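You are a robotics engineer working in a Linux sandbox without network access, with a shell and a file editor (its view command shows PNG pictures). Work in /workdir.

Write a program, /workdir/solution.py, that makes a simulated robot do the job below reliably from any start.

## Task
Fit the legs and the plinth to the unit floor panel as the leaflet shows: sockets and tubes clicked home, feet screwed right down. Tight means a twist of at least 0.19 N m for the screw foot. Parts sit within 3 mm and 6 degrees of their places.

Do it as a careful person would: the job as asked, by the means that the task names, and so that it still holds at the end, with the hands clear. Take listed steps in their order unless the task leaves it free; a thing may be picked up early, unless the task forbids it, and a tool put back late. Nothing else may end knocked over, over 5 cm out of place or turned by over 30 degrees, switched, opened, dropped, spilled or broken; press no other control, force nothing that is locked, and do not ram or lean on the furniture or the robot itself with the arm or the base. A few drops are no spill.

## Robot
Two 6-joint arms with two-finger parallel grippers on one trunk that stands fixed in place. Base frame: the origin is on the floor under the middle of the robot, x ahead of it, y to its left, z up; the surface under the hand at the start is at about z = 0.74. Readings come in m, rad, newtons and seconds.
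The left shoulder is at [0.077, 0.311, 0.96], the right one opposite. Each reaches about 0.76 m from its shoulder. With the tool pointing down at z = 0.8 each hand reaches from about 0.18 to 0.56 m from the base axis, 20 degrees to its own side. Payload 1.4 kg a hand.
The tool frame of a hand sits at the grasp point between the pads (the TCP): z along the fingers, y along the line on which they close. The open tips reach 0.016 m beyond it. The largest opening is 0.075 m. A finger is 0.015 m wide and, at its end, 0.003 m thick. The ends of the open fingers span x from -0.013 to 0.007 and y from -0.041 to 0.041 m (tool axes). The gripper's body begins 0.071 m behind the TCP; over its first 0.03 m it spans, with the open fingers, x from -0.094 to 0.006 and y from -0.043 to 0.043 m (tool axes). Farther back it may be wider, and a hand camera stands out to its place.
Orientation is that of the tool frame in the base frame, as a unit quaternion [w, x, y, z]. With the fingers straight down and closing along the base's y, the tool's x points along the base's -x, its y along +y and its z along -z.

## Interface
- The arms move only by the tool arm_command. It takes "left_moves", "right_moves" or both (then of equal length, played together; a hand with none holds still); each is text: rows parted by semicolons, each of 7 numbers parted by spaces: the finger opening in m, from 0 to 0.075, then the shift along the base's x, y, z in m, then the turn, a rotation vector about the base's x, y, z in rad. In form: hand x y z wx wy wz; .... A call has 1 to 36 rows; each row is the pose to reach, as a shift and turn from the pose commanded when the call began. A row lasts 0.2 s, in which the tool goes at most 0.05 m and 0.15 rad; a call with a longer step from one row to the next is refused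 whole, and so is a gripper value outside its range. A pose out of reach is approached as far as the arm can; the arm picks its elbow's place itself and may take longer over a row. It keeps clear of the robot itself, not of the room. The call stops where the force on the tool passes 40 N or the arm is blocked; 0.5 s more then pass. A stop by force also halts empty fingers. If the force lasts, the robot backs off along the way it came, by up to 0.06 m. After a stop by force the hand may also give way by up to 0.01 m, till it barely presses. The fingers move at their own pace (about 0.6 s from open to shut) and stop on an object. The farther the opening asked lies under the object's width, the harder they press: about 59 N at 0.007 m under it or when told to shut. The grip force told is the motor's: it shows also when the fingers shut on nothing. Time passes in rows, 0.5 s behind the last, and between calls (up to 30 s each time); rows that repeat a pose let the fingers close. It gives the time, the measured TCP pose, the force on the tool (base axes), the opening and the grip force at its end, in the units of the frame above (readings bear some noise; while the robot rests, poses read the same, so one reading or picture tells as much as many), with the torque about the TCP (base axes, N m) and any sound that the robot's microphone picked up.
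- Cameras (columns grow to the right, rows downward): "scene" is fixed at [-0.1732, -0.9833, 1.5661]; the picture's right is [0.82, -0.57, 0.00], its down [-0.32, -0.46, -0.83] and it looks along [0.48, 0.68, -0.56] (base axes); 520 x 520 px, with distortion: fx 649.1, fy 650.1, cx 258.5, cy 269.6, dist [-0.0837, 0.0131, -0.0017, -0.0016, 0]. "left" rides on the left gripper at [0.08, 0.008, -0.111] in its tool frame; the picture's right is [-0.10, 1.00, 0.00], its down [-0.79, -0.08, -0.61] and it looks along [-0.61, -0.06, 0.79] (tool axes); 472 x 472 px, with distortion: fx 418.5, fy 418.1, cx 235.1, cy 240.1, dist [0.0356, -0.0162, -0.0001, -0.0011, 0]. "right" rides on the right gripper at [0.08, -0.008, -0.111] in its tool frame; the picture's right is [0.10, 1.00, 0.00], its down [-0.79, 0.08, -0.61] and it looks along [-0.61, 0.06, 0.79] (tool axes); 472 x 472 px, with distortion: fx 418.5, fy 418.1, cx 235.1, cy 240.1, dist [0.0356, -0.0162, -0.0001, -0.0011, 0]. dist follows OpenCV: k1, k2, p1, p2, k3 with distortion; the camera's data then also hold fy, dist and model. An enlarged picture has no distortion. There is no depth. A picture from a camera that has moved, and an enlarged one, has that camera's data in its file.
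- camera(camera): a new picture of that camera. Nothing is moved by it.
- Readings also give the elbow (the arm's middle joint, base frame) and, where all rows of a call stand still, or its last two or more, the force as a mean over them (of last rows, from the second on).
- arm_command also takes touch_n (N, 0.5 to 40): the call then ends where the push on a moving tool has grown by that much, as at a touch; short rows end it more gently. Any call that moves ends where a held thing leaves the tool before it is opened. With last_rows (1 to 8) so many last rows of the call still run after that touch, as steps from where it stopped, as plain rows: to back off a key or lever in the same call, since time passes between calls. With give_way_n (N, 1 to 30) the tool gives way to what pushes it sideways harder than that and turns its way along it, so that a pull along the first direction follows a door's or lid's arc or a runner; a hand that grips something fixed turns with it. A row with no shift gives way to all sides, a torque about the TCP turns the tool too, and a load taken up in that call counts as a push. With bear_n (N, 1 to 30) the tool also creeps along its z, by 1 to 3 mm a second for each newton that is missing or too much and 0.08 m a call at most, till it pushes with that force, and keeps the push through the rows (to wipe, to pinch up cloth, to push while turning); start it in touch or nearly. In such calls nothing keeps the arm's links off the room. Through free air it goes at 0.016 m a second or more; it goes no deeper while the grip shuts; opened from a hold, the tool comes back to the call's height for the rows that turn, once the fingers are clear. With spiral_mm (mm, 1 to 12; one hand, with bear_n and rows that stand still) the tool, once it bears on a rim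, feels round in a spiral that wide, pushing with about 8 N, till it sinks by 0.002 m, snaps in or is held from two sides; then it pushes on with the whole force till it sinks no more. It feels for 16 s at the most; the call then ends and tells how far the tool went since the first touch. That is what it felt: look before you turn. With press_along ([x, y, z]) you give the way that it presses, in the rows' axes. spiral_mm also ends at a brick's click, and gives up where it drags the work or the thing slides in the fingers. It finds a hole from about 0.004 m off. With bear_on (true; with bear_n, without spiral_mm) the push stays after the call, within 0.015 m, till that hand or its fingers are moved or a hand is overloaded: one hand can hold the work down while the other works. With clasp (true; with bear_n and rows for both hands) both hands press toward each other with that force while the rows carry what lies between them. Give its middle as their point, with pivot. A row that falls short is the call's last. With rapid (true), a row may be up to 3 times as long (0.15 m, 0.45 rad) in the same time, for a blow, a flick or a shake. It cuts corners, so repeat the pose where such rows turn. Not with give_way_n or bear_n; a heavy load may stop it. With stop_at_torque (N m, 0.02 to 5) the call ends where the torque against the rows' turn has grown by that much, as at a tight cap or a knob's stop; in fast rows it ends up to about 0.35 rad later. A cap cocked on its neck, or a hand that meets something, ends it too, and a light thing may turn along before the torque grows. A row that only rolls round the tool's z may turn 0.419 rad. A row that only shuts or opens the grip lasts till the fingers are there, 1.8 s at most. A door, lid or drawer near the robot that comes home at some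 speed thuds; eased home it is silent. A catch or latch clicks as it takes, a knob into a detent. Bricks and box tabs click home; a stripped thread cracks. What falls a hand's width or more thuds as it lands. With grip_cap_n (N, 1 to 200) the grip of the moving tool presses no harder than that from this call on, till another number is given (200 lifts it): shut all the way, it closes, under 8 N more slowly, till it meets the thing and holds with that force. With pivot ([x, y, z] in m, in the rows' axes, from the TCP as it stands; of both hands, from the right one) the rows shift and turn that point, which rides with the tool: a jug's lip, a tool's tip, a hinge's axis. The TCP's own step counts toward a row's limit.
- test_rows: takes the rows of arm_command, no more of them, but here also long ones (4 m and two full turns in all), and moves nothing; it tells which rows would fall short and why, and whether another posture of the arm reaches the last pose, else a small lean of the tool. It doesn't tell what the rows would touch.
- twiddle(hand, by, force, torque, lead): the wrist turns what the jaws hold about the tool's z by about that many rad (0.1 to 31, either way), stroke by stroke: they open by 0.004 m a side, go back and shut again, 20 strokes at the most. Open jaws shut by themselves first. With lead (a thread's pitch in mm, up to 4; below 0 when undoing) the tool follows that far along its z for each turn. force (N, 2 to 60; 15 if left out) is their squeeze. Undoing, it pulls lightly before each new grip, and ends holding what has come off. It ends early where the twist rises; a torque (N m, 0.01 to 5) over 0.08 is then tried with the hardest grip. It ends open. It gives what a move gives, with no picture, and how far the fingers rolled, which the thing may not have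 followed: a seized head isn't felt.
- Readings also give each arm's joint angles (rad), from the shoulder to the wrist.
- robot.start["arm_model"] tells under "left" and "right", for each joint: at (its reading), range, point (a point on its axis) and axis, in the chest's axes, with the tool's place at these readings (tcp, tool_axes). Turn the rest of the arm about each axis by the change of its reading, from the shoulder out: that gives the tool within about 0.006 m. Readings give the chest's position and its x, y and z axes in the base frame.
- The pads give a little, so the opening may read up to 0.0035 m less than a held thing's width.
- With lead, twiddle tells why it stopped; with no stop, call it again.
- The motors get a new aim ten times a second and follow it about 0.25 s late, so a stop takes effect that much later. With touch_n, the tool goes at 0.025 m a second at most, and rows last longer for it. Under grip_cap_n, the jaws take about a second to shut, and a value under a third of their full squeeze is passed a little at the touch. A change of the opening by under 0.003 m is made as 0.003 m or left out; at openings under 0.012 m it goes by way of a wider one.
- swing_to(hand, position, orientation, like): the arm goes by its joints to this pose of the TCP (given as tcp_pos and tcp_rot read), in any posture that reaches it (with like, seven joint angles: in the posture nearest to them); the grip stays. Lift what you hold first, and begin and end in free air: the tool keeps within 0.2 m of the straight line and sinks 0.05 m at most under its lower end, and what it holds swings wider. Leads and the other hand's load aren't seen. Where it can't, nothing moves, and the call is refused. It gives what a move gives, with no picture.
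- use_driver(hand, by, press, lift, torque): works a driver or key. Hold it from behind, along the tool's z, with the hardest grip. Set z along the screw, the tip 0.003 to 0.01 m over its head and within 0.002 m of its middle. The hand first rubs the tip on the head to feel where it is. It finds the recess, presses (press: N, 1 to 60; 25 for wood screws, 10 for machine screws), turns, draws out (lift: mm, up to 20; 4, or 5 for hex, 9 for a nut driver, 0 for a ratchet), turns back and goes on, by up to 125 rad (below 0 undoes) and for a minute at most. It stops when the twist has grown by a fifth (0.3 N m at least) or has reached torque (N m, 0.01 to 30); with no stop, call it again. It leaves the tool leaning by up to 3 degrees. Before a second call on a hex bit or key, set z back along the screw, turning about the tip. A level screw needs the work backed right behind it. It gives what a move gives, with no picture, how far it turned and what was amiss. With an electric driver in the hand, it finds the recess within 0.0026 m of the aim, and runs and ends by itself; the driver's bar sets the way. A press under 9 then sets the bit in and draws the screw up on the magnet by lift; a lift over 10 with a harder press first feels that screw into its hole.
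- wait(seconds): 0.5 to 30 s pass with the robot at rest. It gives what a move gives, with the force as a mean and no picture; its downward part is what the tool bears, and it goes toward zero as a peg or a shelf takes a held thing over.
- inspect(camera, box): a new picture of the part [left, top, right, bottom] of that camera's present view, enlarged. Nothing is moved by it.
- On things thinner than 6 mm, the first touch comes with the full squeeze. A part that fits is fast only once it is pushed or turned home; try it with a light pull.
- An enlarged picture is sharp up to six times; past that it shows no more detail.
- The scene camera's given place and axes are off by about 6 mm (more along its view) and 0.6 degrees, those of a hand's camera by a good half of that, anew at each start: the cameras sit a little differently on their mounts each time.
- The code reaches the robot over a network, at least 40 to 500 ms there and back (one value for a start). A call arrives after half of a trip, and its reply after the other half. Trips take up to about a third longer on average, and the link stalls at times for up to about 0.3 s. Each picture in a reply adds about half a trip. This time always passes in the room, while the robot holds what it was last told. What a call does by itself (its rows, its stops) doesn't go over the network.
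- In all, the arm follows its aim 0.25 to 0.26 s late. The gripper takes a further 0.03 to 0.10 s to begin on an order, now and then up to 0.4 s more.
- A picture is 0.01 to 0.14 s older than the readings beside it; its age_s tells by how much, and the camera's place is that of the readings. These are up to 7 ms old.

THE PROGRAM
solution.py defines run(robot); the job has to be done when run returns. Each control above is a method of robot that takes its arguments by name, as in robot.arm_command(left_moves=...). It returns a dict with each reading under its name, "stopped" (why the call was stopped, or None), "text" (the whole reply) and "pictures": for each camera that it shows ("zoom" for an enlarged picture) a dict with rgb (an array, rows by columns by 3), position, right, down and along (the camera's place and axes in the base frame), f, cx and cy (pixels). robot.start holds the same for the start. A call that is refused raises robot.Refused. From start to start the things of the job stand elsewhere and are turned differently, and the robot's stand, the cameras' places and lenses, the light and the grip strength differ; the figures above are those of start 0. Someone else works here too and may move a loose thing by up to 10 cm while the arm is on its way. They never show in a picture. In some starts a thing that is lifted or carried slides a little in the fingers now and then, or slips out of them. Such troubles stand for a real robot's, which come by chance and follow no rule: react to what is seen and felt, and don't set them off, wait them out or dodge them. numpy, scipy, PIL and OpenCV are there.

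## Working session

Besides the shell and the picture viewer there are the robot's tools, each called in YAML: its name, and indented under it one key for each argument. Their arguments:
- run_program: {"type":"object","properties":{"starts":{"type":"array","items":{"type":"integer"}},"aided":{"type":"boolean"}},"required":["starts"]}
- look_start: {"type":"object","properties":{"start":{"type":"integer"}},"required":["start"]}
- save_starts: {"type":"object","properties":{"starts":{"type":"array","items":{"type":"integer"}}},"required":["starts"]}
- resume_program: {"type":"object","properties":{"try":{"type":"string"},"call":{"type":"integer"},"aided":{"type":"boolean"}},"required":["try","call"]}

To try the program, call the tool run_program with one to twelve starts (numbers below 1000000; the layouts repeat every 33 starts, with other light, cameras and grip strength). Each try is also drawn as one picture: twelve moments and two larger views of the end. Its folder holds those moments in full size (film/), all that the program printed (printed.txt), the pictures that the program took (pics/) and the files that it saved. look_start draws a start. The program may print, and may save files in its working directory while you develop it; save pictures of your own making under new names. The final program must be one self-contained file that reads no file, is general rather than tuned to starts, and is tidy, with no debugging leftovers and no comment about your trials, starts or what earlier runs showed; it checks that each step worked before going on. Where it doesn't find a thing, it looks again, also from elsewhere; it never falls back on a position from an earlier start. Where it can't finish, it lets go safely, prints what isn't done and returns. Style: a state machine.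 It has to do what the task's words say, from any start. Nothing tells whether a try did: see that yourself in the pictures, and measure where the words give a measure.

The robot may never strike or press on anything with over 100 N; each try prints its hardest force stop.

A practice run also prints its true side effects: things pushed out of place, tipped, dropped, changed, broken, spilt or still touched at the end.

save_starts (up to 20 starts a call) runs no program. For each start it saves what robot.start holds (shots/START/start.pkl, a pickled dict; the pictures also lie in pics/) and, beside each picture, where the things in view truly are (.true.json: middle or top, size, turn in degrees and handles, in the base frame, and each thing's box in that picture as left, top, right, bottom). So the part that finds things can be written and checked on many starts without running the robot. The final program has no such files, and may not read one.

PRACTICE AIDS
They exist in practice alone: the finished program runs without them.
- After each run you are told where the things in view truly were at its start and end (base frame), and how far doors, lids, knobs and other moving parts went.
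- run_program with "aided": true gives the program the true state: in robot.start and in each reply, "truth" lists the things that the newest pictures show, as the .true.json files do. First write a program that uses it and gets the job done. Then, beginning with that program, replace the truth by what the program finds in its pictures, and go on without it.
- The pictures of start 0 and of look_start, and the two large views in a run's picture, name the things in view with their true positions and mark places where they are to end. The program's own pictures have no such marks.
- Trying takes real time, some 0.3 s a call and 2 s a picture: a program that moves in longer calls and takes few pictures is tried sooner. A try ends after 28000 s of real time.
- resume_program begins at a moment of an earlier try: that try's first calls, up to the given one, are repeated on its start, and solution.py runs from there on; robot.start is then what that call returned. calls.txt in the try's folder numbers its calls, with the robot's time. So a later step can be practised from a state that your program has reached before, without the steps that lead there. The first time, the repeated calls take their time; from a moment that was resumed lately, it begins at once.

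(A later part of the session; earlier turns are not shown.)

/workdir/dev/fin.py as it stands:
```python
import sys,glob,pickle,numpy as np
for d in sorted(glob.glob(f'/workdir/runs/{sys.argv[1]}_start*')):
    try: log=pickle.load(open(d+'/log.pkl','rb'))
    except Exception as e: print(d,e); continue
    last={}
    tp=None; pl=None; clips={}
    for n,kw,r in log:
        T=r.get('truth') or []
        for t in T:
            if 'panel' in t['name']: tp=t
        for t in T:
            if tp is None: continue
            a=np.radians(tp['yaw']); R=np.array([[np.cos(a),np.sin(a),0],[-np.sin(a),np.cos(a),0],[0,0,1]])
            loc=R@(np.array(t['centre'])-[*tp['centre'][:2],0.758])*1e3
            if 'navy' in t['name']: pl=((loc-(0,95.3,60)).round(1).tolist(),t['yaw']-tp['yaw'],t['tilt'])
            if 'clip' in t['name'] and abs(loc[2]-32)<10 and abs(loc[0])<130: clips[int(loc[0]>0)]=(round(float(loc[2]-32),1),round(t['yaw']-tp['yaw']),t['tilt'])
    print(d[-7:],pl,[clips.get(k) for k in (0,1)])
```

run_program:
  starts: [212,213,214,215,216,217,218,219,220,221,222,229]
  aided: true

```text
start 212: the program ran to its end; ended at 2031 s after 983 calls; force stops 0; side effects: none; picture: runs/060_start212/film.png
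truly, at the start (base frame, m): unit floor panel middle [0.445, 0.2, 0.749], turned -90.0 degrees; plinth clip middle [0.336, 0.67, 0.748], turned 50.0 degrees; plinth clip middle [0.397, -0.232, 0.748], turned 161.0 degrees; short navy plinth middle [0.645, 0.139, 0.805], turned -96.0 degrees; leg socket middle [0.435, 0.619, 0.758], turned 36.0 degrees; leg tube middle [0.307, 0.402, 0.79], turned -78.0 degrees; screw foot middle [0.576, 0.587, 0.76], turned -72.0 degrees; leg socket middle [0.398, -0.05, 0.768], turned -87.0 degrees; leg tube middle [0.279, 0.049, 0.756], turned 96.0 degrees; screw foot middle [0.559, -0.213, 0.76], turned 145.0 degrees; leg socket middle [0.502, 0.411, 0.768], turned 14.0 degrees; leg tube middle [0.293, 0.466, 0.79], turned -78.0 degrees; screw foot middle [0.623, 0.462, 0.76], turned 100.0 degrees; leg socket middle [0.402, -0.138, 0.768], turned -87.0 degrees; leg tube middle [0.277, -0.054, 0.756], turned 79.0 degrees; screw foot middle [0.662, -0.087, 0.76], turned -125.0 degrees
truly, at the end (base frame, m): unit floor panel middle [0.448, 0.205, 0.749], turned -96.0 degrees; plinth clip middle [0.52, 0.302, 0.79], turned -97.0 degrees; plinth clip middle [0.496, 0.094, 0.791], turned -97.0 degrees; short navy plinth middle [0.543, 0.194, 0.818], turned -97.0 degrees; leg socket middle [0.484, 0.095, 0.764], turned -36.0 degrees; leg tube middle [0.484, 0.095, 0.813], turned -130.0 degrees; screw foot middle [0.484, 0.095, 0.867], turned -132.0 degrees; leg socket middle [0.385, 0.317, 0.764], turned -44.0 degrees; leg tube middle [0.385, 0.317, 0.813], turned -167.0 degrees; screw foot middle [0.385, 0.317, 0.867], turned -177.0 degrees; leg socket middle [0.507, 0.304, 0.764], turned -4.0 degrees; leg tube middle [0.507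, 0.304, 0.813], turned -150.0 degrees; screw foot middle [0.507, 0.304, 0.867], turned 73.0 degrees; leg socket middle [0.362, 0.109, 0.764], turned -59.0 degrees; leg tube middle [0.362, 0.109, 0.813], turned -136.0 degrees; screw foot middle [0.362, 0.109, 0.867], turned -136.0 degrees
take: something is in the left hand's way
legs and plinth are fitted

start 213: the program ran to its end; ended at 1985 s after 1012 calls; force stops 0; side effects: none; picture: runs/060_start213/film.png
truly, at the start (base frame, m): unit floor panel middle [0.495, -0.1, 0.749], turned -90.0 degrees; plinth clip middle [0.39, 0.401, 0.748], turned 53.0 degrees; plinth clip middle [0.47, -0.524, 0.748], turned 94.0 degrees; short navy plinth middle [0.758, -0.09, 0.8], turned -86.0 degrees; leg socket middle [0.502, 0.291, 0.758], turned 89.0 degrees; leg tube middle [0.352, 0.111, 0.756], turned 38.0 degrees; screw foot middle [0.605, 0.321, 0.76], turned -165.0 degrees; leg socket middle [0.48, -0.321, 0.768], turned -90.0 degrees; leg tube middle [0.323, -0.166, 0.756], turned 83.0 degrees; screw foot middle [0.386, -0.442, 0.76], turned -84.0 degrees; leg socket middle [0.427, 0.11, 0.759], turned 4.0 degrees; leg tube middle [0.41, 0.251, 0.756], turned 71.0 degrees; screw foot middle [0.675, 0.151, 0.76], turned 148.0 degrees; leg socket middle [0.48, -0.409, 0.768], turned -90.0 degrees; leg tube middle [0.34, -0.333, 0.756], turned 120.0 degrees; screw foot middle [0.681, -0.418, 0.76], turned 61.0 degrees
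truly, at the end (base frame, m): unit floor panel middle [0.495, -0.1, 0.749], turned -91.0 degrees; plinth clip middle [0.555, 0.004, 0.79], turned -94.0 degrees; plinth clip middle [0.552, -0.206, 0.79], turned -93.0 degrees; short navy plinth middle [0.59, -0.102, 0.818], turned -91.0 degrees; leg socket middle [0.543, 0.004, 0.764], turned 48.0 degrees; screw foot middle [0.543, 0.004, 0.867], turned 170.0 degrees; leg socket middle [0.54, -0.205, 0.764], turned -81.0 degrees; screw foot middle [0.54, -0.205, 0.867], turned -55.0 degrees; leg socket middle [0.418, -0.204, 0.764], turned 17.0 degrees; leg tube middle [0.54, -0.205, 0.813], turned 149.0 degrees; screw foot middle [0.418, -0.204, 0.867], turned 145.0 degrees; leg socket middle [0.421, 0.006, 0.764], turned -46.0 degrees; leg tube middle [0.418, -0.204, 0.813], turned -171.0 degrees; leg parts holder middle [0.524, -0.366, 0.751], turned -90.0 degrees
take: the socket is not where it was
legs and plinth are fitted

start 214: the program ran to its end; ended at 2012 s after 969 calls; force stops 0; side effects: none; picture: runs/060_start214/film.png
truly, at the start (base frame, m): unit floor panel middle [0.445, -0.05, 0.749], turned -90.0 degrees; plinth clip middle [0.611, -0.458, 0.748], turned 8.0 degrees; short navy plinth middle [0.636, -0.085, 0.805], turned -106.0 degrees; leg socket middle [0.411, 0.257, 0.768], turned -89.0 degrees; leg tube middle [0.284, 0.196, 0.756], turned 17.0 degrees; screw foot middle [0.499, 0.258, 0.766], turned -89.0 degrees; leg socket middle [0.437, -0.261, 0.768], turned -90.0 degrees; leg tube middle [0.277, -0.18, 0.756], turned 48.0 degrees; screw foot middle [0.682, -0.293, 0.76], turned -147.0 degrees; leg socket middle [0.412, 0.169, 0.768], turned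 -89.0 degrees; leg tube middle [0.38, 0.347, 0.756], turned 173.0 degrees; screw foot middle [0.662, 0.129, 0.76], turned -164.0 degrees; leg socket middle [0.341, -0.402, 0.758], turned 5.0 degrees; leg tube middle [0.295, -0.298, 0.79], turned -104.0 degrees; screw foot middle [0.46, -0.464, 0.76], turned 107.0 degrees; leg parts holder middle [0.481, -0.305, 0.751], turned -90.0 degrees
truly, at the end (base frame, m): unit floor panel middle [0.443, -0.046, 0.749], turned -91.0 degrees; plinth clip middle [0.504, 0.056, 0.79], turned -96.0 degrees; plinth clip middle [0.5, -0.153, 0.79], turned -94.0 degrees; short navy plinth middle [0.538, -0.05, 0.818], turned -91.0 degrees; leg socket middle [0.37, 0.06, 0.764], turned -121.0 degrees; leg tube middle [0.365, -0.15, 0.813], turned 146.0 degrees; screw foot middle [0.492, 0.057, 0.867], turned -122.0 degrees; leg socket middle [0.365, -0.15, 0.764], turned -67.0 degrees; leg tube middle [0.37, 0.06, 0.813], turned -132.0 degrees; screw foot middle [0.365, -0.15, 0.867], turned -118.0 degrees; leg socket middle [0.492, 0.057, 0.764], turned -97.0 degrees; leg tube middle [0.487, -0.152, 0.813], turned 109.0 degrees; screw foot middle [0.37, 0.06, 0.867], turned -177.0 degrees; leg socket middle [0.487, -0.152, 0.764], turned 43.0 degrees; leg tube middle [0.492, 0.057, 0.813], turned 55.0 degrees; screw foot middle [0.487, -0.152, 0.867], turned 144.0 degrees
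legs and plinth are fitted

start 215: the program ran to its end; ended at 1959 s after 914 calls; force stops 0; side effects: none; picture: runs/060_start215/film.png
truly, at the start (base frame, m): unit floor panel middle [0.454, -0.067, 0.749], turned -88.0 degrees; plinth clip middle [0.311, 0.377, 0.748], turned 152.0 degrees; plinth clip middle [0.401, -0.504, 0.748], turned 57.0 degrees; short navy plinth middle [0.619, -0.135, 0.805], turned -90.0 degrees; leg tube middle [0.325, 0.161, 0.756], turned -7.0 degrees; screw foot middle [0.617, 0.145, 0.76], turned 122.0 degrees; leg socket middle [0.398, -0.296, 0.768], turned -93.0 degrees; leg tube middle [0.292, -0.154, 0.756], turned -63.0 degrees; screw foot middle [0.573, -0.371, 0.76], turned -76.0 degrees; leg socket middle [0.431, 0.171, 0.768], turned -90.0 degrees; leg tube middle [0.279, 0.23, 0.756], turned 164.0 degrees; leg socket middle [0.393, -0.383, 0.768], turned -93.0 degrees; leg tube middle [0.306, -0.326, 0.756], turned -103.0 degrees; screw foot middle [0.54, -0.492, 0.76], turned -32.0 degrees; leg parts holder middle [0.44, -0.342, 0.751], turned -93.0 degrees; leg parts holder middle [0.475, 0.215, 0.751], turned -90.0 degrees
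truly, at the end (base frame, m): unit floor panel middle [0.451, -0.069, 0.749], turned -87.0 degrees; plinth clip middle [0.505, 0.039, 0.791], turned -87.0 degrees; plinth clip middle [0.517, -0.17, 0.79], turned -88.0 degrees; short navy plinth middle [0.546, -0.064, 0.818], turned -86.0 degrees; leg socket middle [0.492, 0.039, 0.764], turned -99.0 degrees; leg tube middle [0.371, 0.032, 0.813], turned -134.0 degrees; screw foot middle [0.382, -0.178, 0.867], turned 132.0 degrees; leg socket middle [0.504, -0.171, 0.764], turned -75.0 degrees; leg tube middle [0.492, 0.039, 0.813], turned -137.0 degrees; screw foot middle [0.371, 0.032, 0.867], turned -18.0 degrees; leg socket middle [0.371, 0.032, 0.764], turned -107.0 degrees; leg tube middle [0.382, -0.178, 0.813], turned -178.0 degrees; screw foot middle [0.492, 0.039, 0.867], turned -100.0 degrees; leg socket middle [0.382, -0.178, 0.764], turned -59.0 degrees; leg tube middle [0.504, -0.171, 0.813], turned -159.0 degrees; screw foot middle [0.504, -0.171, 0.867], turned 13.0 degrees
take: the tube is not where it was
legs and plinth are fitted

start 216: the program ran to its end; ended at 2095 s after 1035 calls; force stops 0; side effects: none; picture: runs/060_start216/film.png
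truly, at the start (base frame, m): unit floor panel middle [0.404, -0.15, 0.749], turned -90.0 degrees; plinth clip middle [0.45, 0.262, 0.748], turned -130.0 degrees; plinth clip middle [0.252, -0.572, 0.748], turned 32.0 degrees; short navy plinth middle [0.587, -0.127, 0.805], turned -81.0 degrees; leg socket middle [0.381, 0.159, 0.768], turned -90.0 degrees; leg tube middle [0.239, 0.016, 0.756], turned 121.0 degrees; screw foot middle [0.61, 0.073, 0.76], turned -163.0 degrees; leg socket middle [0.381, -0.371, 0.768], turned -90.0 degrees; leg tube middle [0.242, -0.289, 0.756], turned 76.0 degrees; screw foot middle [0.605, -0.38, 0.76], turned 100.0 degrees; leg socket middle [0.381, 0.071, 0.768], turned -90.0 degrees; leg tube middle [0.269, 0.137, 0.756], turned 63.0 degrees; screw foot middle [0.469, 0.071, 0.766], turned -90.0 degrees; leg socket middle [0.338, -0.513, 0.759], turned -21.0 degrees; leg tube middle [0.262, -0.412, 0.756], turned -44.0 degrees; screw foot middle [0.566, -0.54, 0.76], turned 58.0 degrees
truly, at the end (base frame, m): unit floor panel middle [0.394, -0.146, 0.749], turned -97.0 degrees; plinth clip middle [0.438, -0.258, 0.79], turned -98.0 degrees; plinth clip middle [0.466, -0.049, 0.79], turned -99.0 degrees; short navy plinth middle [0.487, -0.159, 0.818], turned -97.0 degrees; leg socket middle [0.333, -0.032, 0.764], turned -130.0 degrees; leg tube middle [0.454, -0.047, 0.813], turned 153.0 degrees; screw foot middle [0.306, -0.24, 0.867], turned -121.0 degrees; leg socket middle [0.454, -0.047, 0.764], turned -44.0 degrees; leg tube middle [0.306, -0.24, 0.813], turned -109.0 degrees; screw foot middle [0.454, -0.047, 0.867], turned 136.0 degrees; leg socket middle [0.427, -0.256, 0.764], turned -145.0 degrees; leg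 tube middle [0.333, -0.032, 0.813], turned 128.0 degrees; screw foot middle [0.333, -0.032, 0.867], turned -109.0 degrees; leg socket middle [0.306, -0.24, 0.764], turned 72.0 degrees; leg tube middle [0.427, -0.256, 0.813], turned -93.0 degrees; screw foot middle [0.427, -0.256, 0.867], turned 94.0 degrees
take: the clip was missed
legs and plinth are fitted

start 217: the program ran to its end; ended at 2948 s after 1426 calls; force stops 0; side effects: none; picture: runs/060_start217/film.png
truly, at the start (base frame, m): unit floor panel middle [0.545, -0.05, 0.749], turned -90.0 degrees; plinth clip middle [0.558, 0.403, 0.748], turned 74.0 degrees; plinth clip middle [0.415, -0.537, 0.748], turned -121.0 degrees; short navy plinth middle [0.711, -0.035, 0.805], turned -85.0 degrees; leg socket middle [0.54, 0.312, 0.759], turned -170.0 degrees; screw foot middle [0.748, 0.226, 0.76], turned 138.0 degrees; leg socket middle [0.54, -0.254, 0.768], turned -91.0 degrees; leg tube middle [0.386, -0.212, 0.756], turned 93.0 degrees; screw foot middle [0.792, -0.301, 0.76], turned -13.0 degrees; leg socket middle [0.531, 0.171, 0.768], turned -90.0 degrees; leg tube middle [0.397, 0.243, 0.756], turned 71.0 degrees; screw foot middle [0.38, -0.034, 0.76], turned -74.0 degrees; leg socket middle [0.54, -0.504, 0.758], turned 61.0 degrees; leg tube middle [0.411, -0.371, 0.756], turned 69.0 degrees; screw foot middle [0.454, -0.255, 0.76], turned 80.0 degrees; leg parts holder middle [0.583, -0.298, 0.751], turned -91.0 degrees
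truly, at the end (base frame, m): unit floor panel middle [0.519, -0.05, 0.749], turned -91.0 degrees; plinth clip middle [0.577, -0.158, 0.79], turned -104.0 degrees; plinth clip middle [0.572, 0.066, 0.79], turned -23.0 degrees; short navy plinth middle [0.702, -0.024, 0.783], turned -95.0 degrees; leg socket middle [0.568, 0.055, 0.764], turned 99.0 degrees; leg tube middle [0.568, 0.055, 0.813], turned 165.0 degrees; leg socket middle [0.565, -0.155, 0.764], turned -76.0 degrees; leg tube middle [0.443, -0.154, 0.813], turned -90.0 degrees; screw foot middle [0.443, -0.154, 0.867], turned 13.0 degrees; leg socket middle [0.446, 0.056, 0.764], turned -101.0 degrees; leg tube middle [0.446, 0.056, 0.813], turned 147.0 degrees; screw foot middle [0.568, 0.055, 0.867], turned -61.0 degrees; leg socket middle [0.443, -0.154, 0.764], turned 100.0 degrees; leg tube middle [0.565, -0.155, 0.813], turned -166.0 degrees; screw foot middle [0.565, -0.155, 0.867], turned 85.0 degrees; leg parts holder middle [0.583, -0.298, 0.751], turned -91.0 degrees
take: a part slipped out of the right hand
hang_plinth: a part slipped out of the right hand
check_clips: the plinth is not where it was
choose: no plinth is in sight
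choose: no plinth is in sight
choose: no plinth is in sight
choose: no plinth is in sight
choose: no plinth is in sight
choose: no plinth is in sight
choose: no plinth is in sight
not done: plinth 1

start 218: the program ran to its end; ended at 1790 s after 936 calls; force stops 1, the hardest at 43 N; side effects: none; picture: runs/060_start218/film.png
truly, at the start (base frame, m): unit floor panel middle [0.414, 0.118, 0.749], turned -92.0 degrees; plinth clip middle [0.306, 0.54, 0.748], turned 154.0 degrees; plinth clip middle [0.336, -0.266, 0.748], turned 97.0 degrees; short navy plinth middle [0.618, 0.07, 0.805], turned -94.0 degrees; leg tube middle [0.308, 0.315, 0.756], turned -32.0 degrees; screw foot middle [0.604, 0.435, 0.76], turned -159.0 degrees; leg socket middle [0.431, -0.121, 0.768], turned -90.0 degrees; leg tube middle [0.358, -0.075, 0.756], turned 37.0 degrees; screw foot middle [0.62, -0.215, 0.76], turned 158.0 degrees; leg socket middle [0.431, 0.321, 0.768], turned -90.0 degrees; leg tube middle [0.349, 0.398, 0.79], turned -85.0 degrees; screw foot middle [0.28, 0.383, 0.76], turned -81.0 degrees; leg socket middle [0.549, -0.317, 0.758], turned 10.0 degrees; leg tube middle [0.334, -0.171, 0.756], turned -67.0 degrees; screw foot middle [0.519, -0.209, 0.766], turned -90.0 degrees; leg parts holder middle [0.475, -0.165, 0.751], turned -90.0 degrees
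truly, at the end (base frame, m): unit floor panel middle [0.41, 0.115, 0.749], turned -95.0 degrees; plinth clip middle [0.479, 0.214, 0.79], turned -96.0 degrees; plinth clip middle [0.46, 0.006, 0.79], turned -96.0 degrees; short navy plinth middle [0.505, 0.106, 0.818], turned -96.0 degrees; leg socket middle [0.448, 0.007, 0.764], turned -63.0 degrees; leg tube middle [0.326, 0.018, 0.813], turned -42.0 degrees; screw foot middle [0.448, 0.007, 0.867], turned 161.0 degrees; leg socket middle [0.345, 0.227, 0.764], turned -64.0 degrees; leg tube middle [0.345, 0.227, 0.813], turned 162.0 degrees; screw foot middle [0.345, 0.227, 0.867], turned 178.0 degrees; leg socket middle [0.467, 0.216, 0.764], turned -105.0 degrees; leg tube middle [0.467, 0.216, 0.813], turned -120.0 degrees; screw foot middle [0.467, 0.216, 0.867], turned -116.0 degrees; leg socket middle [0.326, 0.018, 0.764], turned 54.0 degrees; leg tube middle [0.448, 0.007, 0.813], turned -140.0 degrees; screw foot middle [0.326, 0.018, 0.867], turned -60.0 degrees
legs and plinth are fitted

start 219: the program ran to its end; ended at 2150 s after 1028 calls; force stops 0; side effects: none; picture: runs/060_start219/film.png
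truly, at the start (base frame, m): unit floor panel middle [0.425, -0.006, 0.749], turned -87.0 degrees; plinth clip middle [0.437, 0.395, 0.748], turned 54.0 degrees; plinth clip middle [0.437, -0.423, 0.748], turned -110.0 degrees; short navy plinth middle [0.658, 0.005, 0.805], turned -78.0 degrees; leg socket middle [0.402, 0.304, 0.768], turned -90.0 degrees; leg tube middle [0.283, 0.185, 0.756], turned 154.0 degrees; screw foot middle [0.599, 0.365, 0.76], turned 136.0 degrees; leg socket middle [0.426, -0.234, 0.768], turned -92.0 degrees; leg tube middle [0.332, -0.202, 0.79], turned -90.0 degrees; screw foot middle [0.656, -0.221, 0.76], turned 56.0 degrees; leg socket middle [0.402, 0.216, 0.768], turned -90.0 degrees; leg tube middle [0.29, 0.287, 0.756], turned -27.0 degrees; screw foot middle [0.618, 0.211, 0.76], turned 11.0 degrees; leg socket middle [0.423, -0.322, 0.768], turned -92.0 degrees; leg tube middle [0.274, -0.301, 0.756], turned 69.0 degrees; screw foot middle [0.27, -0.393, 0.76], turned -83.0 degrees
truly, at the end (base frame, m): unit floor panel middle [0.414, -0.012, 0.749], turned -91.0 degrees; plinth clip middle [0.477, 0.091, 0.79], turned -93.0 degrees; plinth clip middle [0.472, -0.119, 0.79], turned -94.0 degrees; short navy plinth middle [0.51, -0.016, 0.818], turned -91.0 degrees; leg socket middle [0.463, 0.092, 0.764], turned -121.0 degrees; leg tube middle [0.337, -0.116, 0.813], turned -99.0 degrees; screw foot middle [0.463, 0.092, 0.867], turned 94.0 degrees; leg socket middle [0.337, -0.116, 0.764], turned -75.0 degrees; leg tube middle [0.463, 0.092, 0.813], turned -64.0 degrees; screw foot middle [0.337, -0.116, 0.867], turned 79.0 degrees; leg socket middle [0.341, 0.094, 0.764], turned -121.0 degrees; leg tube middle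 [0.341, 0.094, 0.813], turned 52.0 degrees; screw foot middle [0.341, 0.094, 0.867], turned -51.0 degrees; leg socket middle [0.459, -0.118, 0.764], turned -63.0 degrees; leg tube middle [0.459, -0.118, 0.813], turned -73.0 degrees; screw foot middle [0.459, -0.118, 0.867], turned -23.0 degrees
screw: something is in the right hand's way
legs and plinth are fitted

start 220: the program ran to its end; ended at 2255 s after 1039 calls; force stops 0; side effects: none; picture: runs/060_start220/film.png
truly, at the start (base frame, m): unit floor panel middle [0.429, -0.043, 0.749], turned -92.0 degrees; plinth clip middle [0.334, 0.369, 0.748], turned 48.0 degrees; plinth clip middle [0.41, -0.49, 0.748], turned -138.0 degrees; short navy plinth middle [0.662, -0.029, 0.805], turned -82.0 degrees; leg socket middle [0.467, 0.255, 0.768], turned -84.0 degrees; leg tube middle [0.274, 0.208, 0.756], turned 109.0 degrees; screw foot middle [0.555, 0.264, 0.766], turned -84.0 degrees; leg socket middle [0.431, -0.271, 0.768], turned -90.0 degrees; leg tube middle [0.35, -0.235, 0.756], turned -159.0 degrees; screw foot middle [0.54, -0.442, 0.76], turned 46.0 degrees; leg socket middle [0.477, 0.167, 0.768], turned -84.0 degrees; leg tube middle [0.374, 0.248, 0.756], turned 112.0 degrees; screw foot middle [0.426, 0.387, 0.76], turned -17.0 degrees; leg socket middle [0.377, -0.382, 0.759], turned 89.0 degrees; leg tube middle [0.279, -0.305, 0.756], turned -124.0 degrees; screw foot middle [0.683, -0.322, 0.76], turned 131.0 degrees
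truly, at the end (base frame, m): unit floor panel middle [0.423, -0.042, 0.749], turned -95.0 degrees; plinth clip middle [0.491, 0.058, 0.79], turned -94.0 degrees; plinth clip middle [0.473, -0.151, 0.79], turned -94.0 degrees; short navy plinth middle [0.517, -0.05, 0.818], turned -95.0 degrees; leg socket middle [0.48, 0.059, 0.764], turned -98.0 degrees; leg tube middle [0.48, 0.059, 0.813], turned 144.0 degrees; screw foot middle [0.358, 0.069, 0.867], turned 166.0 degrees; leg socket middle [0.461, -0.151, 0.764], turned -70.0 degrees; leg tube middle [0.34, -0.14, 0.813], turned 168.0 degrees; screw foot middle [0.461, -0.151, 0.867], turned 81.0 degrees; leg socket middle [0.358, 0.069, 0.764], turned -105.0 degrees; leg tube middle [0.461, -0.151, 0.813], turned 120.0 degrees; screw foot middle [0.48, 0.059, 0.867], turned -55.0 degrees; leg socket middle [0.34, -0.14, 0.764], turned 114.0 degrees; leg tube middle [0.358, 0.069, 0.813], turned -151.0 degrees; screw foot middle [0.34, -0.14, 0.867], turned 161.0 degrees
check_plinth: the plinth is not at its seat with its pins in the eyes
legs and plinth are fitted

start 221: the program ran to its end; ended at 2186 s after 957 calls; force stops 0; side effects: none; picture: runs/060_start221/film.png
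truly, at the start (base frame, m): unit floor panel middle [0.468, -0.149, 0.749], turned -87.0 degrees; plinth clip middle [0.458, 0.324, 0.748], turned -90.0 degrees; plinth clip middle [0.444, -0.638, 0.748], turned -34.0 degrees; short navy plinth middle [0.65, -0.144, 0.805], turned -88.0 degrees; leg socket middle [0.495, 0.181, 0.768], turned -87.0 degrees; leg tube middle [0.369, 0.049, 0.756], turned -4.0 degrees; screw foot middle [0.702, 0.076, 0.76], turned -90.0 degrees; leg socket middle [0.481, -0.371, 0.768], turned -90.0 degrees; leg tube middle [0.324, -0.377, 0.756], turned -128.0 degrees; screw foot middle [0.632, -0.369, 0.76], turned -84.0 degrees; leg socket middle [0.499, 0.093, 0.768], turned -87.0 degrees; leg tube middle [0.389, 0.155, 0.756], turned -152.0 degrees; screw foot middle [0.56, 0.319, 0.76], turned 144.0 degrees; leg socket middle [0.547, -0.562, 0.758], turned 49.0 degrees; leg tube middle [0.387, -0.452, 0.756], turned -88.0 degrees; screw foot middle [0.731, -0.305, 0.76], turned 79.0 degrees
truly, at the end (base frame, m): unit floor panel middle [0.468, -0.149, 0.749], turned -87.0 degrees; plinth clip middle [0.533, -0.25, 0.79], turned -87.0 degrees; plinth clip middle [0.522, -0.041, 0.79], turned -88.0 degrees; short navy plinth middle [0.563, -0.144, 0.818], turned -87.0 degrees; leg socket middle [0.388, -0.048, 0.764], turned -116.0 degrees; leg tube middle [0.399, -0.257, 0.813], turned -173.0 degrees; screw foot middle [0.388, -0.048, 0.867], turned -88.0 degrees; leg socket middle [0.51, -0.041, 0.764], turned -52.0 degrees; leg tube middle [0.521, -0.251, 0.813], turned -176.0 degrees; screw foot middle [0.51, -0.041, 0.867], turned -34.0 degrees; leg socket middle [0.399, -0.257, 0.764], turned -119.0 degrees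; leg tube middle [0.51, -0.041, 0.813], turned 152.0 degrees; screw foot middle [0.521, -0.251, 0.867], turned 106.0 degrees; leg socket middle [0.521, -0.251, 0.764], turned 80.0 degrees; leg tube middle [0.388, -0.048, 0.813], turned -137.0 degrees; screw foot middle [0.399, -0.257, 0.867], turned 98.0 degrees
choose: no foot is in sight
legs and plinth are fitted

start 222: the program ran to its end; ended at 1738 s after 880 calls; force stops 0; side effects: none; picture: runs/060_start222/film.png
truly, at the start (base frame, m): unit floor panel middle [0.395, 0.05, 0.749], turned -90.0 degrees; plinth clip middle [0.332, -0.356, 0.748], turned 90.0 degrees; short navy plinth middle [0.652, 0.123, 0.8], turned -90.0 degrees; leg socket middle [0.373, 0.413, 0.759], turned 25.0 degrees; leg tube middle [0.22, 0.173, 0.756], turned 143.0 degrees; screw foot middle [0.53, 0.432, 0.76], turned 144.0 degrees; leg socket middle [0.381, -0.171, 0.768], turned -90.0 degrees; leg tube middle [0.252, -0.112, 0.756], turned -75.0 degrees; screw foot middle [0.503, -0.354, 0.76], turned -94.0 degrees; leg socket middle [0.381, 0.271, 0.768], turned -90.0 degrees; leg tube middle [0.275, 0.294, 0.756], turned 150.0 degrees; screw foot middle [0.591, 0.2, 0.76], turned 93.0 degrees; leg socket middle [0.381, -0.259, 0.768], turned -90.0 degrees; leg tube middle [0.252, -0.242, 0.756], turned 152.0 degrees; screw foot middle [0.604, -0.072, 0.76], turned -94.0 degrees; leg parts holder middle [0.425, 0.315, 0.751], turned -90.0 degrees
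truly, at the end (base frame, m): unit floor panel middle [0.386, 0.054, 0.749], turned -95.0 degrees; plinth clip middle [0.455, 0.154, 0.79], turned -94.0 degrees; plinth clip middle [0.435, -0.055, 0.79], turned -95.0 degrees; short navy plinth middle [0.481, 0.046, 0.818], turned -96.0 degrees; leg socket middle [0.32, 0.165, 0.764], turned -92.0 degrees; leg tube middle [0.32, 0.165, 0.813], turned 156.0 degrees; screw foot middle [0.442, 0.155, 0.867], turned 108.0 degrees; leg socket middle [0.302, -0.044, 0.764], turned -70.0 degrees; leg tube middle [0.302, -0.044, 0.813], turned 1.0 degrees; screw foot middle [0.423, -0.054, 0.867], turned -49.0 degrees; leg socket middle [0.442, 0.155, 0.764], turned -105.0 degrees; leg tube middle [0.423, -0.054, 0.813], turned 80.0 degrees; screw foot middle [0.32, 0.165, 0.867], turned -154.0 degrees; leg socket middle [0.423, -0.054, 0.764], turned -71.0 degrees; leg tube middle [0.442, 0.155, 0.813], turned -84.0 degrees; screw foot middle [0.302, -0.044, 0.867], turned -80.0 degrees
legs and plinth are fitted

start 229: the program ran to its end; ended at 3308 s after 1643 calls; force stops 0; side effects: none; picture: runs/060_start229/film.png
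truly, at the start (base frame, m): unit floor panel middle [0.549, -0.106, 0.749], turned -90.0 degrees; plinth clip middle [0.389, 0.01, 0.748], turned 164.0 degrees; plinth clip middle [0.408, -0.586, 0.748], turned -81.0 degrees; short navy plinth middle [0.738, -0.044, 0.805], turned -84.0 degrees; leg socket middle [0.555, 0.328, 0.758], turned 135.0 degrees; leg tube middle [0.376, 0.139, 0.756], turned 84.0 degrees; screw foot middle [0.422, 0.331, 0.76], turned 54.0 degrees; leg socket middle [0.524, -0.313, 0.768], turned -97.0 degrees; leg tube middle [0.379, -0.302, 0.756], turned -14.0 degrees; screw foot middle [0.75, -0.411, 0.76], turned -62.0 degrees; leg socket middle [0.484, 0.101, 0.759], turned -59.0 degrees; leg tube middle [0.395, 0.199, 0.79], turned -76.0 degrees; screw foot middle [0.698, 0.209, 0.76], turned -162.0 degrees; leg socket middle [0.513, -0.4, 0.768], turned -97.0 degrees; leg tube middle [0.389, -0.436, 0.756], turned -82.0 degrees; screw foot middle [0.372, -0.198, 0.76], turned 154.0 degrees
truly, at the end (base frame, m): unit floor panel middle [0.542, -0.112, 0.749], turned -96.0 degrees; plinth clip middle [0.591, -0.222, 0.79], turned -95.0 degrees; plinth clip middle [0.608, -0.022, 0.791], turned -138.0 degrees; short navy plinth middle [0.686, -0.055, 0.779], turned -109.0 degrees; leg socket middle [0.478, 0.0, 0.764], turned 94.0 degrees; leg tube middle [0.457, -0.209, 0.813], turned 152.0 degrees; screw foot middle [0.579, -0.221, 0.867], turned -2.0 degrees; leg socket middle [0.579, -0.221, 0.764], turned -95.0 degrees; leg tube middle [0.478, 0.0, 0.813], turned 140.0 degrees; screw foot middle [0.478, 0.0, 0.867], turned -18.0 degrees; leg socket middle [0.457, -0.209, 0.764], turned -20.0 degrees; leg tube middle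 [0.6, -0.013, 0.813], turned -114.0 degrees; screw foot middle [0.457, -0.209, 0.867], turned 163.0 degrees; leg socket middle [0.599, -0.013, 0.764], turned -64.0 degrees; leg tube middle [0.579, -0.221, 0.813], turned 165.0 degrees; screw foot middle [0.6, -0.013, 0.867], turned 157.0 degrees
take: the clip was missed
take_plinth: a part slipped out of the left hand
check_clips: the plinth is not where it was
choose: no plinth is in sight
choose: no plinth is in sight
choose: no plinth is in sight
choose: no plinth is in sight
choose: no plinth is in sight
choose: no plinth is in sight
choose: no plinth is in sight
not done: plinth 1
```

```bash
cd /workdir; python3 dev/fin.py 060; for s in 217 229; do echo == $s; sed -n '/CARRY/,$p' runs/060_start$s/trace.txt | grep -v "former\|survey\|in sight\|find_panel" | sed -E 's/ +/ /g' | cut -c1-190 | head -50; done; grep -h "!" runs/060_start218/trace.txt | grep -i force | cut -c1-250
```

```text
tart212 ([1.0, 0.3, -0.0], -1.0, 0) [(0.0, -1, 0), (1.0, -1, 5)]
tart213 ([0.3, -0.3, -0.0], 0.0, 0) [(0.0, -3, 0), (0.0, -2, 0)]
tart214 ([2.3, -0.2, -0.0], 0.0, 0) [(0.0, -5, 0), (0.0, -3, 0)]
tart215 ([-0.0, -0.2, -0.0], 1.0, 0) [(1.0, 0, 5), (0.0, -1, 0)]
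tart216 ([1.6, -1.4, -0.0], 0.0, 0) [(0.0, -2, 0), (0.0, -1, 0)]
tart217 ([-29.2, 87.2, -35.0], -4.0, 90) [(0.0, 68, 0), (0.0, -13, 0)]
tart218 ([0.7, 0.1, -0.0], -1.0, 0) [(0.0, -1, 0), (0.0, -1, 0)]
tart219 ([2.3, 0.8, -0.0], 0.0, 1) [(0.0, -2, 0), (0.0, -3, 0)]
tart220 ([-0.2, -1.0, -0.0], 0.0, 0) [(0.0, 1, 0), (0.0, 1, 0)]
tart221 ([-0.0, -0.2, -0.0], 0.0, 0) [(0.0, -1, 0), (0.0, 0, 0)]
tart222 ([-0.3, 0.0, -0.0], -1.0, 0) [(0.0, 1, 0), (0.0, 0, 0)]
tart229 ([-71.7, 42.0, -39.0], -13.0, 74) [(1.0, -42, 7), (0.0, 1, 0)]
== 217
[955 2006s] CARRY right x0.14 h0.100 t72 m40>30 blind0.3 | left x-0.15 h0.086 t68 m25>25 blind0.2 cost 7.5 z0.81 final
[958 2016s] board right [ -2. 0. -2. -10. 19. -13.] 119 0.7600
[960 2022s] board left [-3. -4. -0. -6. 13. -8.] 147 0.6200
[963 2029s] shut [(0.0341, 0.0344, array([ 1., -0., 1., -1., 4., 1.])), (0.0264, 0.026, array([ 1., 1., -0., -4., 3., 4.]))]
[964 2031s] clasped [(0.0341, array([1., 0., 2., 0., 2., 2.])), (0.0264, array([ 1., 1., 0., -4., 4., 5.]))]
[966 2032s] TRUE short navy plinth [1. 0.9 1.5] yaw 9 tilt 0 panel [0.54, -0.048] -95.0000
[968 2038s] carried [0.0324, 0.0254] [ -2. -3. -0. -14. 2. 9.]
[969 2040s] carried [0.031, 0.0254] [ -2. -5. -2. -37. 5. 10.]
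[970 2042s] carried [0.03, 0.0252] [ -5. -11. -7. -89. 16. 26.]
[971 2042s] board left [ -3. -5. -2. -12. 13. -3.] 182 0.7500
[972 2042s] board right [ -2. 0. -2. -11. 24. -12.] 172 0.7400
[973 2045s] carried [0.0281, 0.0252] [ -3. -3. -1. -11. -0. 3.]
[974 2045s] board left [-2. -2. 1. -5. 1. -1.] 158 0.6700
[975 2045s] board right [ 0. 3. 0. -5. 16. -7.] 175 0.8100
[976 2048s] settle [ -2.1 -3.6 -3. -36.2 0.6 0.3] [0.0278, 0.025]
[977 2050s] settle [ 2.1 2.7 5.6 34.1 -13.8 -12.2] [0.0274, 0.0254]
[978 2052s] settle [ -5.7 -1.5 -11.6 -67.1 27.9 14.1] [0.0274, 0.0247]
[980 2054s] board left [-2. -3. -2. 2. -1. -2.] 148 0.6100
[981 2054s] board right [ 1. 3. -3. 3. 10. -8.] 173 0.7800
[981 2054s] leg 0 [-1.1 -1.3 -1.2 -1.6 1.5 -0. ] 50 0.5400
[981 2054s] leg 1 [-0.3 0.1 -1.9 -2.6 1.5 0. ] 33 0.4100
[981 2054s] eyes [ 0.1 0.7 -2.3 -0.7 -1.5] [1.7 0.6 1.3 0.7 1. ] pins off [[4.9, 14.6, 28.8], [-1.7, 15.5, 17.5]]
[982 2054s] TRUE short navy plinth [ 3.4 15.4 37. ] yaw 0 tilt 3 panel [0.54, -0.048] -95.0000
[983 2057s] settle [ 1.5 1.9 3.2 32.2 -10.8 5.8] [0.0269, 0.0245]
[984 2058s] settle [ -2.4 -2.3 2.5 -19.1 7.3 14.3] [0.0274, 0.024]
[985 2060s] settle [ -4.2 -1.3 -3.5 -30.8 1.7 19.6] [0.0274, 0.0235]
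[987 2062s] board left [ -2. -4. 1. -17. -7. 7.] 133 0.6800
[988 2062s] board right [ 1. 1. -2. -13. 14. 5.] 132 0.7800
[988 2062s] leg 0 [-6. -3.1 -0.3 -0.4 -0.5 -0. ] 88 0.6300
[988 2062s] leg 1 [-2.1 2. -1.6 0.9 2.6 0. ] 69 0.7800
[988 2062s] eyes [ 0.2 -4.3 -1.4 -3.3 -0.2] [1.7 0.6 0.7 0.7 1.2] pins off [[11.6, 2.4, -4.8], [4.8, 7.7, 6.9]]
[989 2062s] TRUE short navy plinth [ 6.4 3.6 16. ] yaw 2 tilt 3 panel [0.54, -0.048] -95.0000
[990 2065s] settle [-11.8 8.5 6.8 44.6 -31. 68.2] [0.0283, 0.0202]
[991 2068s] settle [ -9.6 4.8 -3.7 -28.4 -22.5 83.8] [0.0288, 0.0182]
[992 2070s] settle [-14.5 -2.6 5.1 -62.8 0.6 149.9] [0.0288, 0.0161]
[994 2075s] settle [ -3.2 -6.6 2.1 -41. -41.5 144.9] [0.0317, 0.0161]
[995 2077s] settle [ -5.4 -2.5 2. -31.5 -21. 164.8] [0.0288, 0.0161]
[996 2079s] settle [ -7.4 -0.8 -0.2 -47.2 -2.9 171.8] [0.0288, 0.0161]
[998 2086s] peck 1 [0. 0.] [[6.5, -28.8, 16.0], [-4.6, 13.6, 3.7]] [False False] 6.3000
[1000 2091s] SETBACK hang_plinth a part slipped out of the right hand 
[1002 2097s] settle [-18.4 -9.4 -5.4 -70.4 43.7 237.4] [0.0, 0.0161]
[1003 2099s] settle [-11.5 5.6 10.6 42.5 -25.2 207.7] [0.0, 0.0168]
[1004 2101s] settle [ -14.3 -4.3 -6.3 -137.2 21.2 200.7] [0.0, 0.0166]
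[1006 2108s] settle [ -7.2 -4.5 10.3 -43.4 -24.7 205.6] [0.0, 0.0168]
[1007 2110s] settle [ -4.7 -6.8 9. -74.2 -19.8 227.3] [0.0, 0.0168]
[1008 2112s] settle [ -2.1 -6.5 9.3 -84.1 -22.8 258.2] [0.0, 0.0168]
[1014 2126s] ! arm_command None | left hand out of reach, approached as far as the arm can: row 1 (row 1: the arm can't take that pose from this posture; short by 0.011 m and 0.017 rad)
[1067 2228s] leg 0 [-4.6 -1.7 -1. 13.9 -2.3 -0. ] 130 0.5900
[1067 2228s] clip 0 67.5000 23.0000 5.0000 31.0000
[1071 2240s] leg 0 [-3.7 0.2 1.4 2.2 -2.3 0. ] 166 0.6700
== 229
[1134 2268s] CARRY right x0.13 h0.086 t68 m55>55 blind0.3 | left x-0.14 h0.086 t68 m40>40 blind0.3 cost 11.3 z0.75 rest
[1137 2292s] board right [-2. 0. -2. -8. 15. 3.] 88 0.6900
[1139 2297s] board left [-8. 1. 1. 1. 5. 3.] 110 0.6700
[1148 2314s] ! arm_command stopped in row 1 (left hand): the held thing left the tool; the commanded pose is now the measured one | stopped in row 1 (left hand): the held thing left the tool
[1148 2314s] shut [(0.0492, 0.0483, array([ 0., -2., 3., -2., -7., 3.])), (0.0344, 0.0344, array([ 1., -0., -1., 2., -18., -18.]))]
[1149 2315s] clasped [(0.0496, array([-0., -1., 3., -0., -6., 6.])), (0.0346, array([ 0., -2., -1., -1., -19., -22.]))]
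[1150 2320s] slid [(0.0391, 0.0381, 56, 55), (0.0312, 0.0281, 36, 39)] [ 8. -10. 3. -96. -40. 23.]
[1151 2320s] slid? [ -3. 6. -4. 31. -15. 39.] 149 0.6000 near 112 0.4600
[1151 2320s] board left [ -3. 6. -4. 31. -15. 39.] 149 0.6000
[1152 2320s] board right [-1. 6. 1. 19. -1. 41.] 123 0.7400
[1166 2350s] leg 0 [-0.4 2.7 1.1 17.5 -6.9 -0. ] 216 0.7500
[1166 2350s] clip 0 -32.8000 68.0000 68.0000 27.0000
[1167 2350s] TRUE plinth clip [ 1. -0.9 0. ] yaw -33 tilt 0 panel [0.543, -0.112] -96.0000
[1170 2355s] leg 1 [-1.1 0.7 0.2 7.9 -6.5 0. ] 192 0.8100
[1170 2355s] clip 1 1.5000 61.0000 61.0000 9.0000
[1171 2355s] TRUE plinth clip [-0.3 -0.7 0. ] yaw 1 tilt 0 panel [0.543, -0.112] -96.0000
[1173 2361s] relocate plinth [ 9. -13. -2. -8. -18. 16.] 123 0.8800
[1173 2361s] CARRY right x0.14 h0.086 t68 m50>25 blind0.2 | left x-0.14 h0.100 t72 m30>30 blind0.7 cost 10.1 z0.81 final
[1176 2370s] board right [-1. 4. -0. 4. 30. 8.] 102 0.7800
[1178 2375s] board left [-3. 3. -1. 11. 17. 15.] 101 0.7700
[1187 2391s] shut [(0.0431, 0.0426, array([ 8., -4., 10., -7., -38., -13.])), (0.0279, 0.0285, array([ 1., -3., 4., -6., -13., -10.]))]
[1188 2392s] clasped [(0.0429, array([ 8., -5., 11., -6., -39., -13.])), (0.0277, array([ 1., -4., 5., -6., -14., -13.]))]
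[1190 2394s] TRUE short navy plinth [-1.4 3.8 -0.2] yaw 17 tilt 1 panel [0.543, -0.112] -96.0000
[1192 2400s] ! arm_command stopped in row 5 (right hand): the held thing left the tool; the commanded pose is now the measured one | stopped in row 5 (right hand): the held thing left the to
[1192 2400s] carried [0.035, 0.0245] [-6. -9. -6. -3. 10. 42.]
[1193 2402s] SETBACK take_plinth a part slipped out of the left hand 
[1195 2407s] settle [ 0.3 10.4 31.6 97.5 -80.8 -3. ] [0.0291, 0.0]
[1196 2409s] settle [ -0.6 -1.6 -0.7 -30.1 -6.2 11.2] [0.0291, 0.0]
[1197 2410s] settle [ -2.2 9.8 0.7 93.8 2.4 -33.6] [0.0291, 0.0]
[1199 2415s] settle [ 7.3 -9.9 11.8 -84.5 -24.4 49.3] [0.0291, 0.0]
[1200 2417s] settle [ 8.1 -12.3 11.2 -124.8 -26.8 47.2] [0.0289, 0.0]
[1201 2419s] settle [ 11.2 -10.2 21.5 -47.4 -54.7 37.7] [0.0289, 0.0]
[1250 2516s] leg 0 [-1.8 1.7 1.6 -2.4 0.7 0. ] 171 0.6700
[1250 2516s] clip 0 -47.8000 31.0000 0.0000 14.0000
[1254 2528s] leg 0 [ -4.4 -0.5 1.6 -12.1 -0. -0. ] 214 0.7900
[1254 2528s] clip 0 -48.3000 35.0000 5.0000 18.0000
[1258 2540s] leg 0 [-1.4 2. 1.4 -5.2 2.8 0. ] 166 0.6400
[1258 2540s] clip 0 -49.9000 63.0000 10.0000 15.0000
[1259 2540s] TRUE plinth clip [-0.6 0.5 1. ] yaw -42 tilt 7 panel [0.542, -0.112] -96.0000
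[1262 2545s] leg 1 [ -1.3 1.1 1.2 15.2 -19.4 -0.1] 189 0.6100
[1262 2545s] clip 1 -0.4000 31.0000 31.0000 13.0000
[1263 2545s] TRUE plinth clip [-0.8 0.3 0. ] yaw 1 tilt 0 panel [0.542, -0.112] -96.0000
[1265 2552s] relocate plinth [ 21. 4. 1. 8. -16. -52.] 27 0.2100
[1265 2552s] SETBACK check_clips the plinth is not where it was 
[1643 3308s] END ['plinth 1'] 10 setbacks
[1643 3308s] cpu 226.9418
[197 336s]   ! arm_command stopped in row 1 (left hand): the force on the tool passed its limit at 43 N (the readings are from after the stop); the commanded pose is now the measured one | stops so far: 1, the hardest at 43 N stopped in row 1 (left h
```

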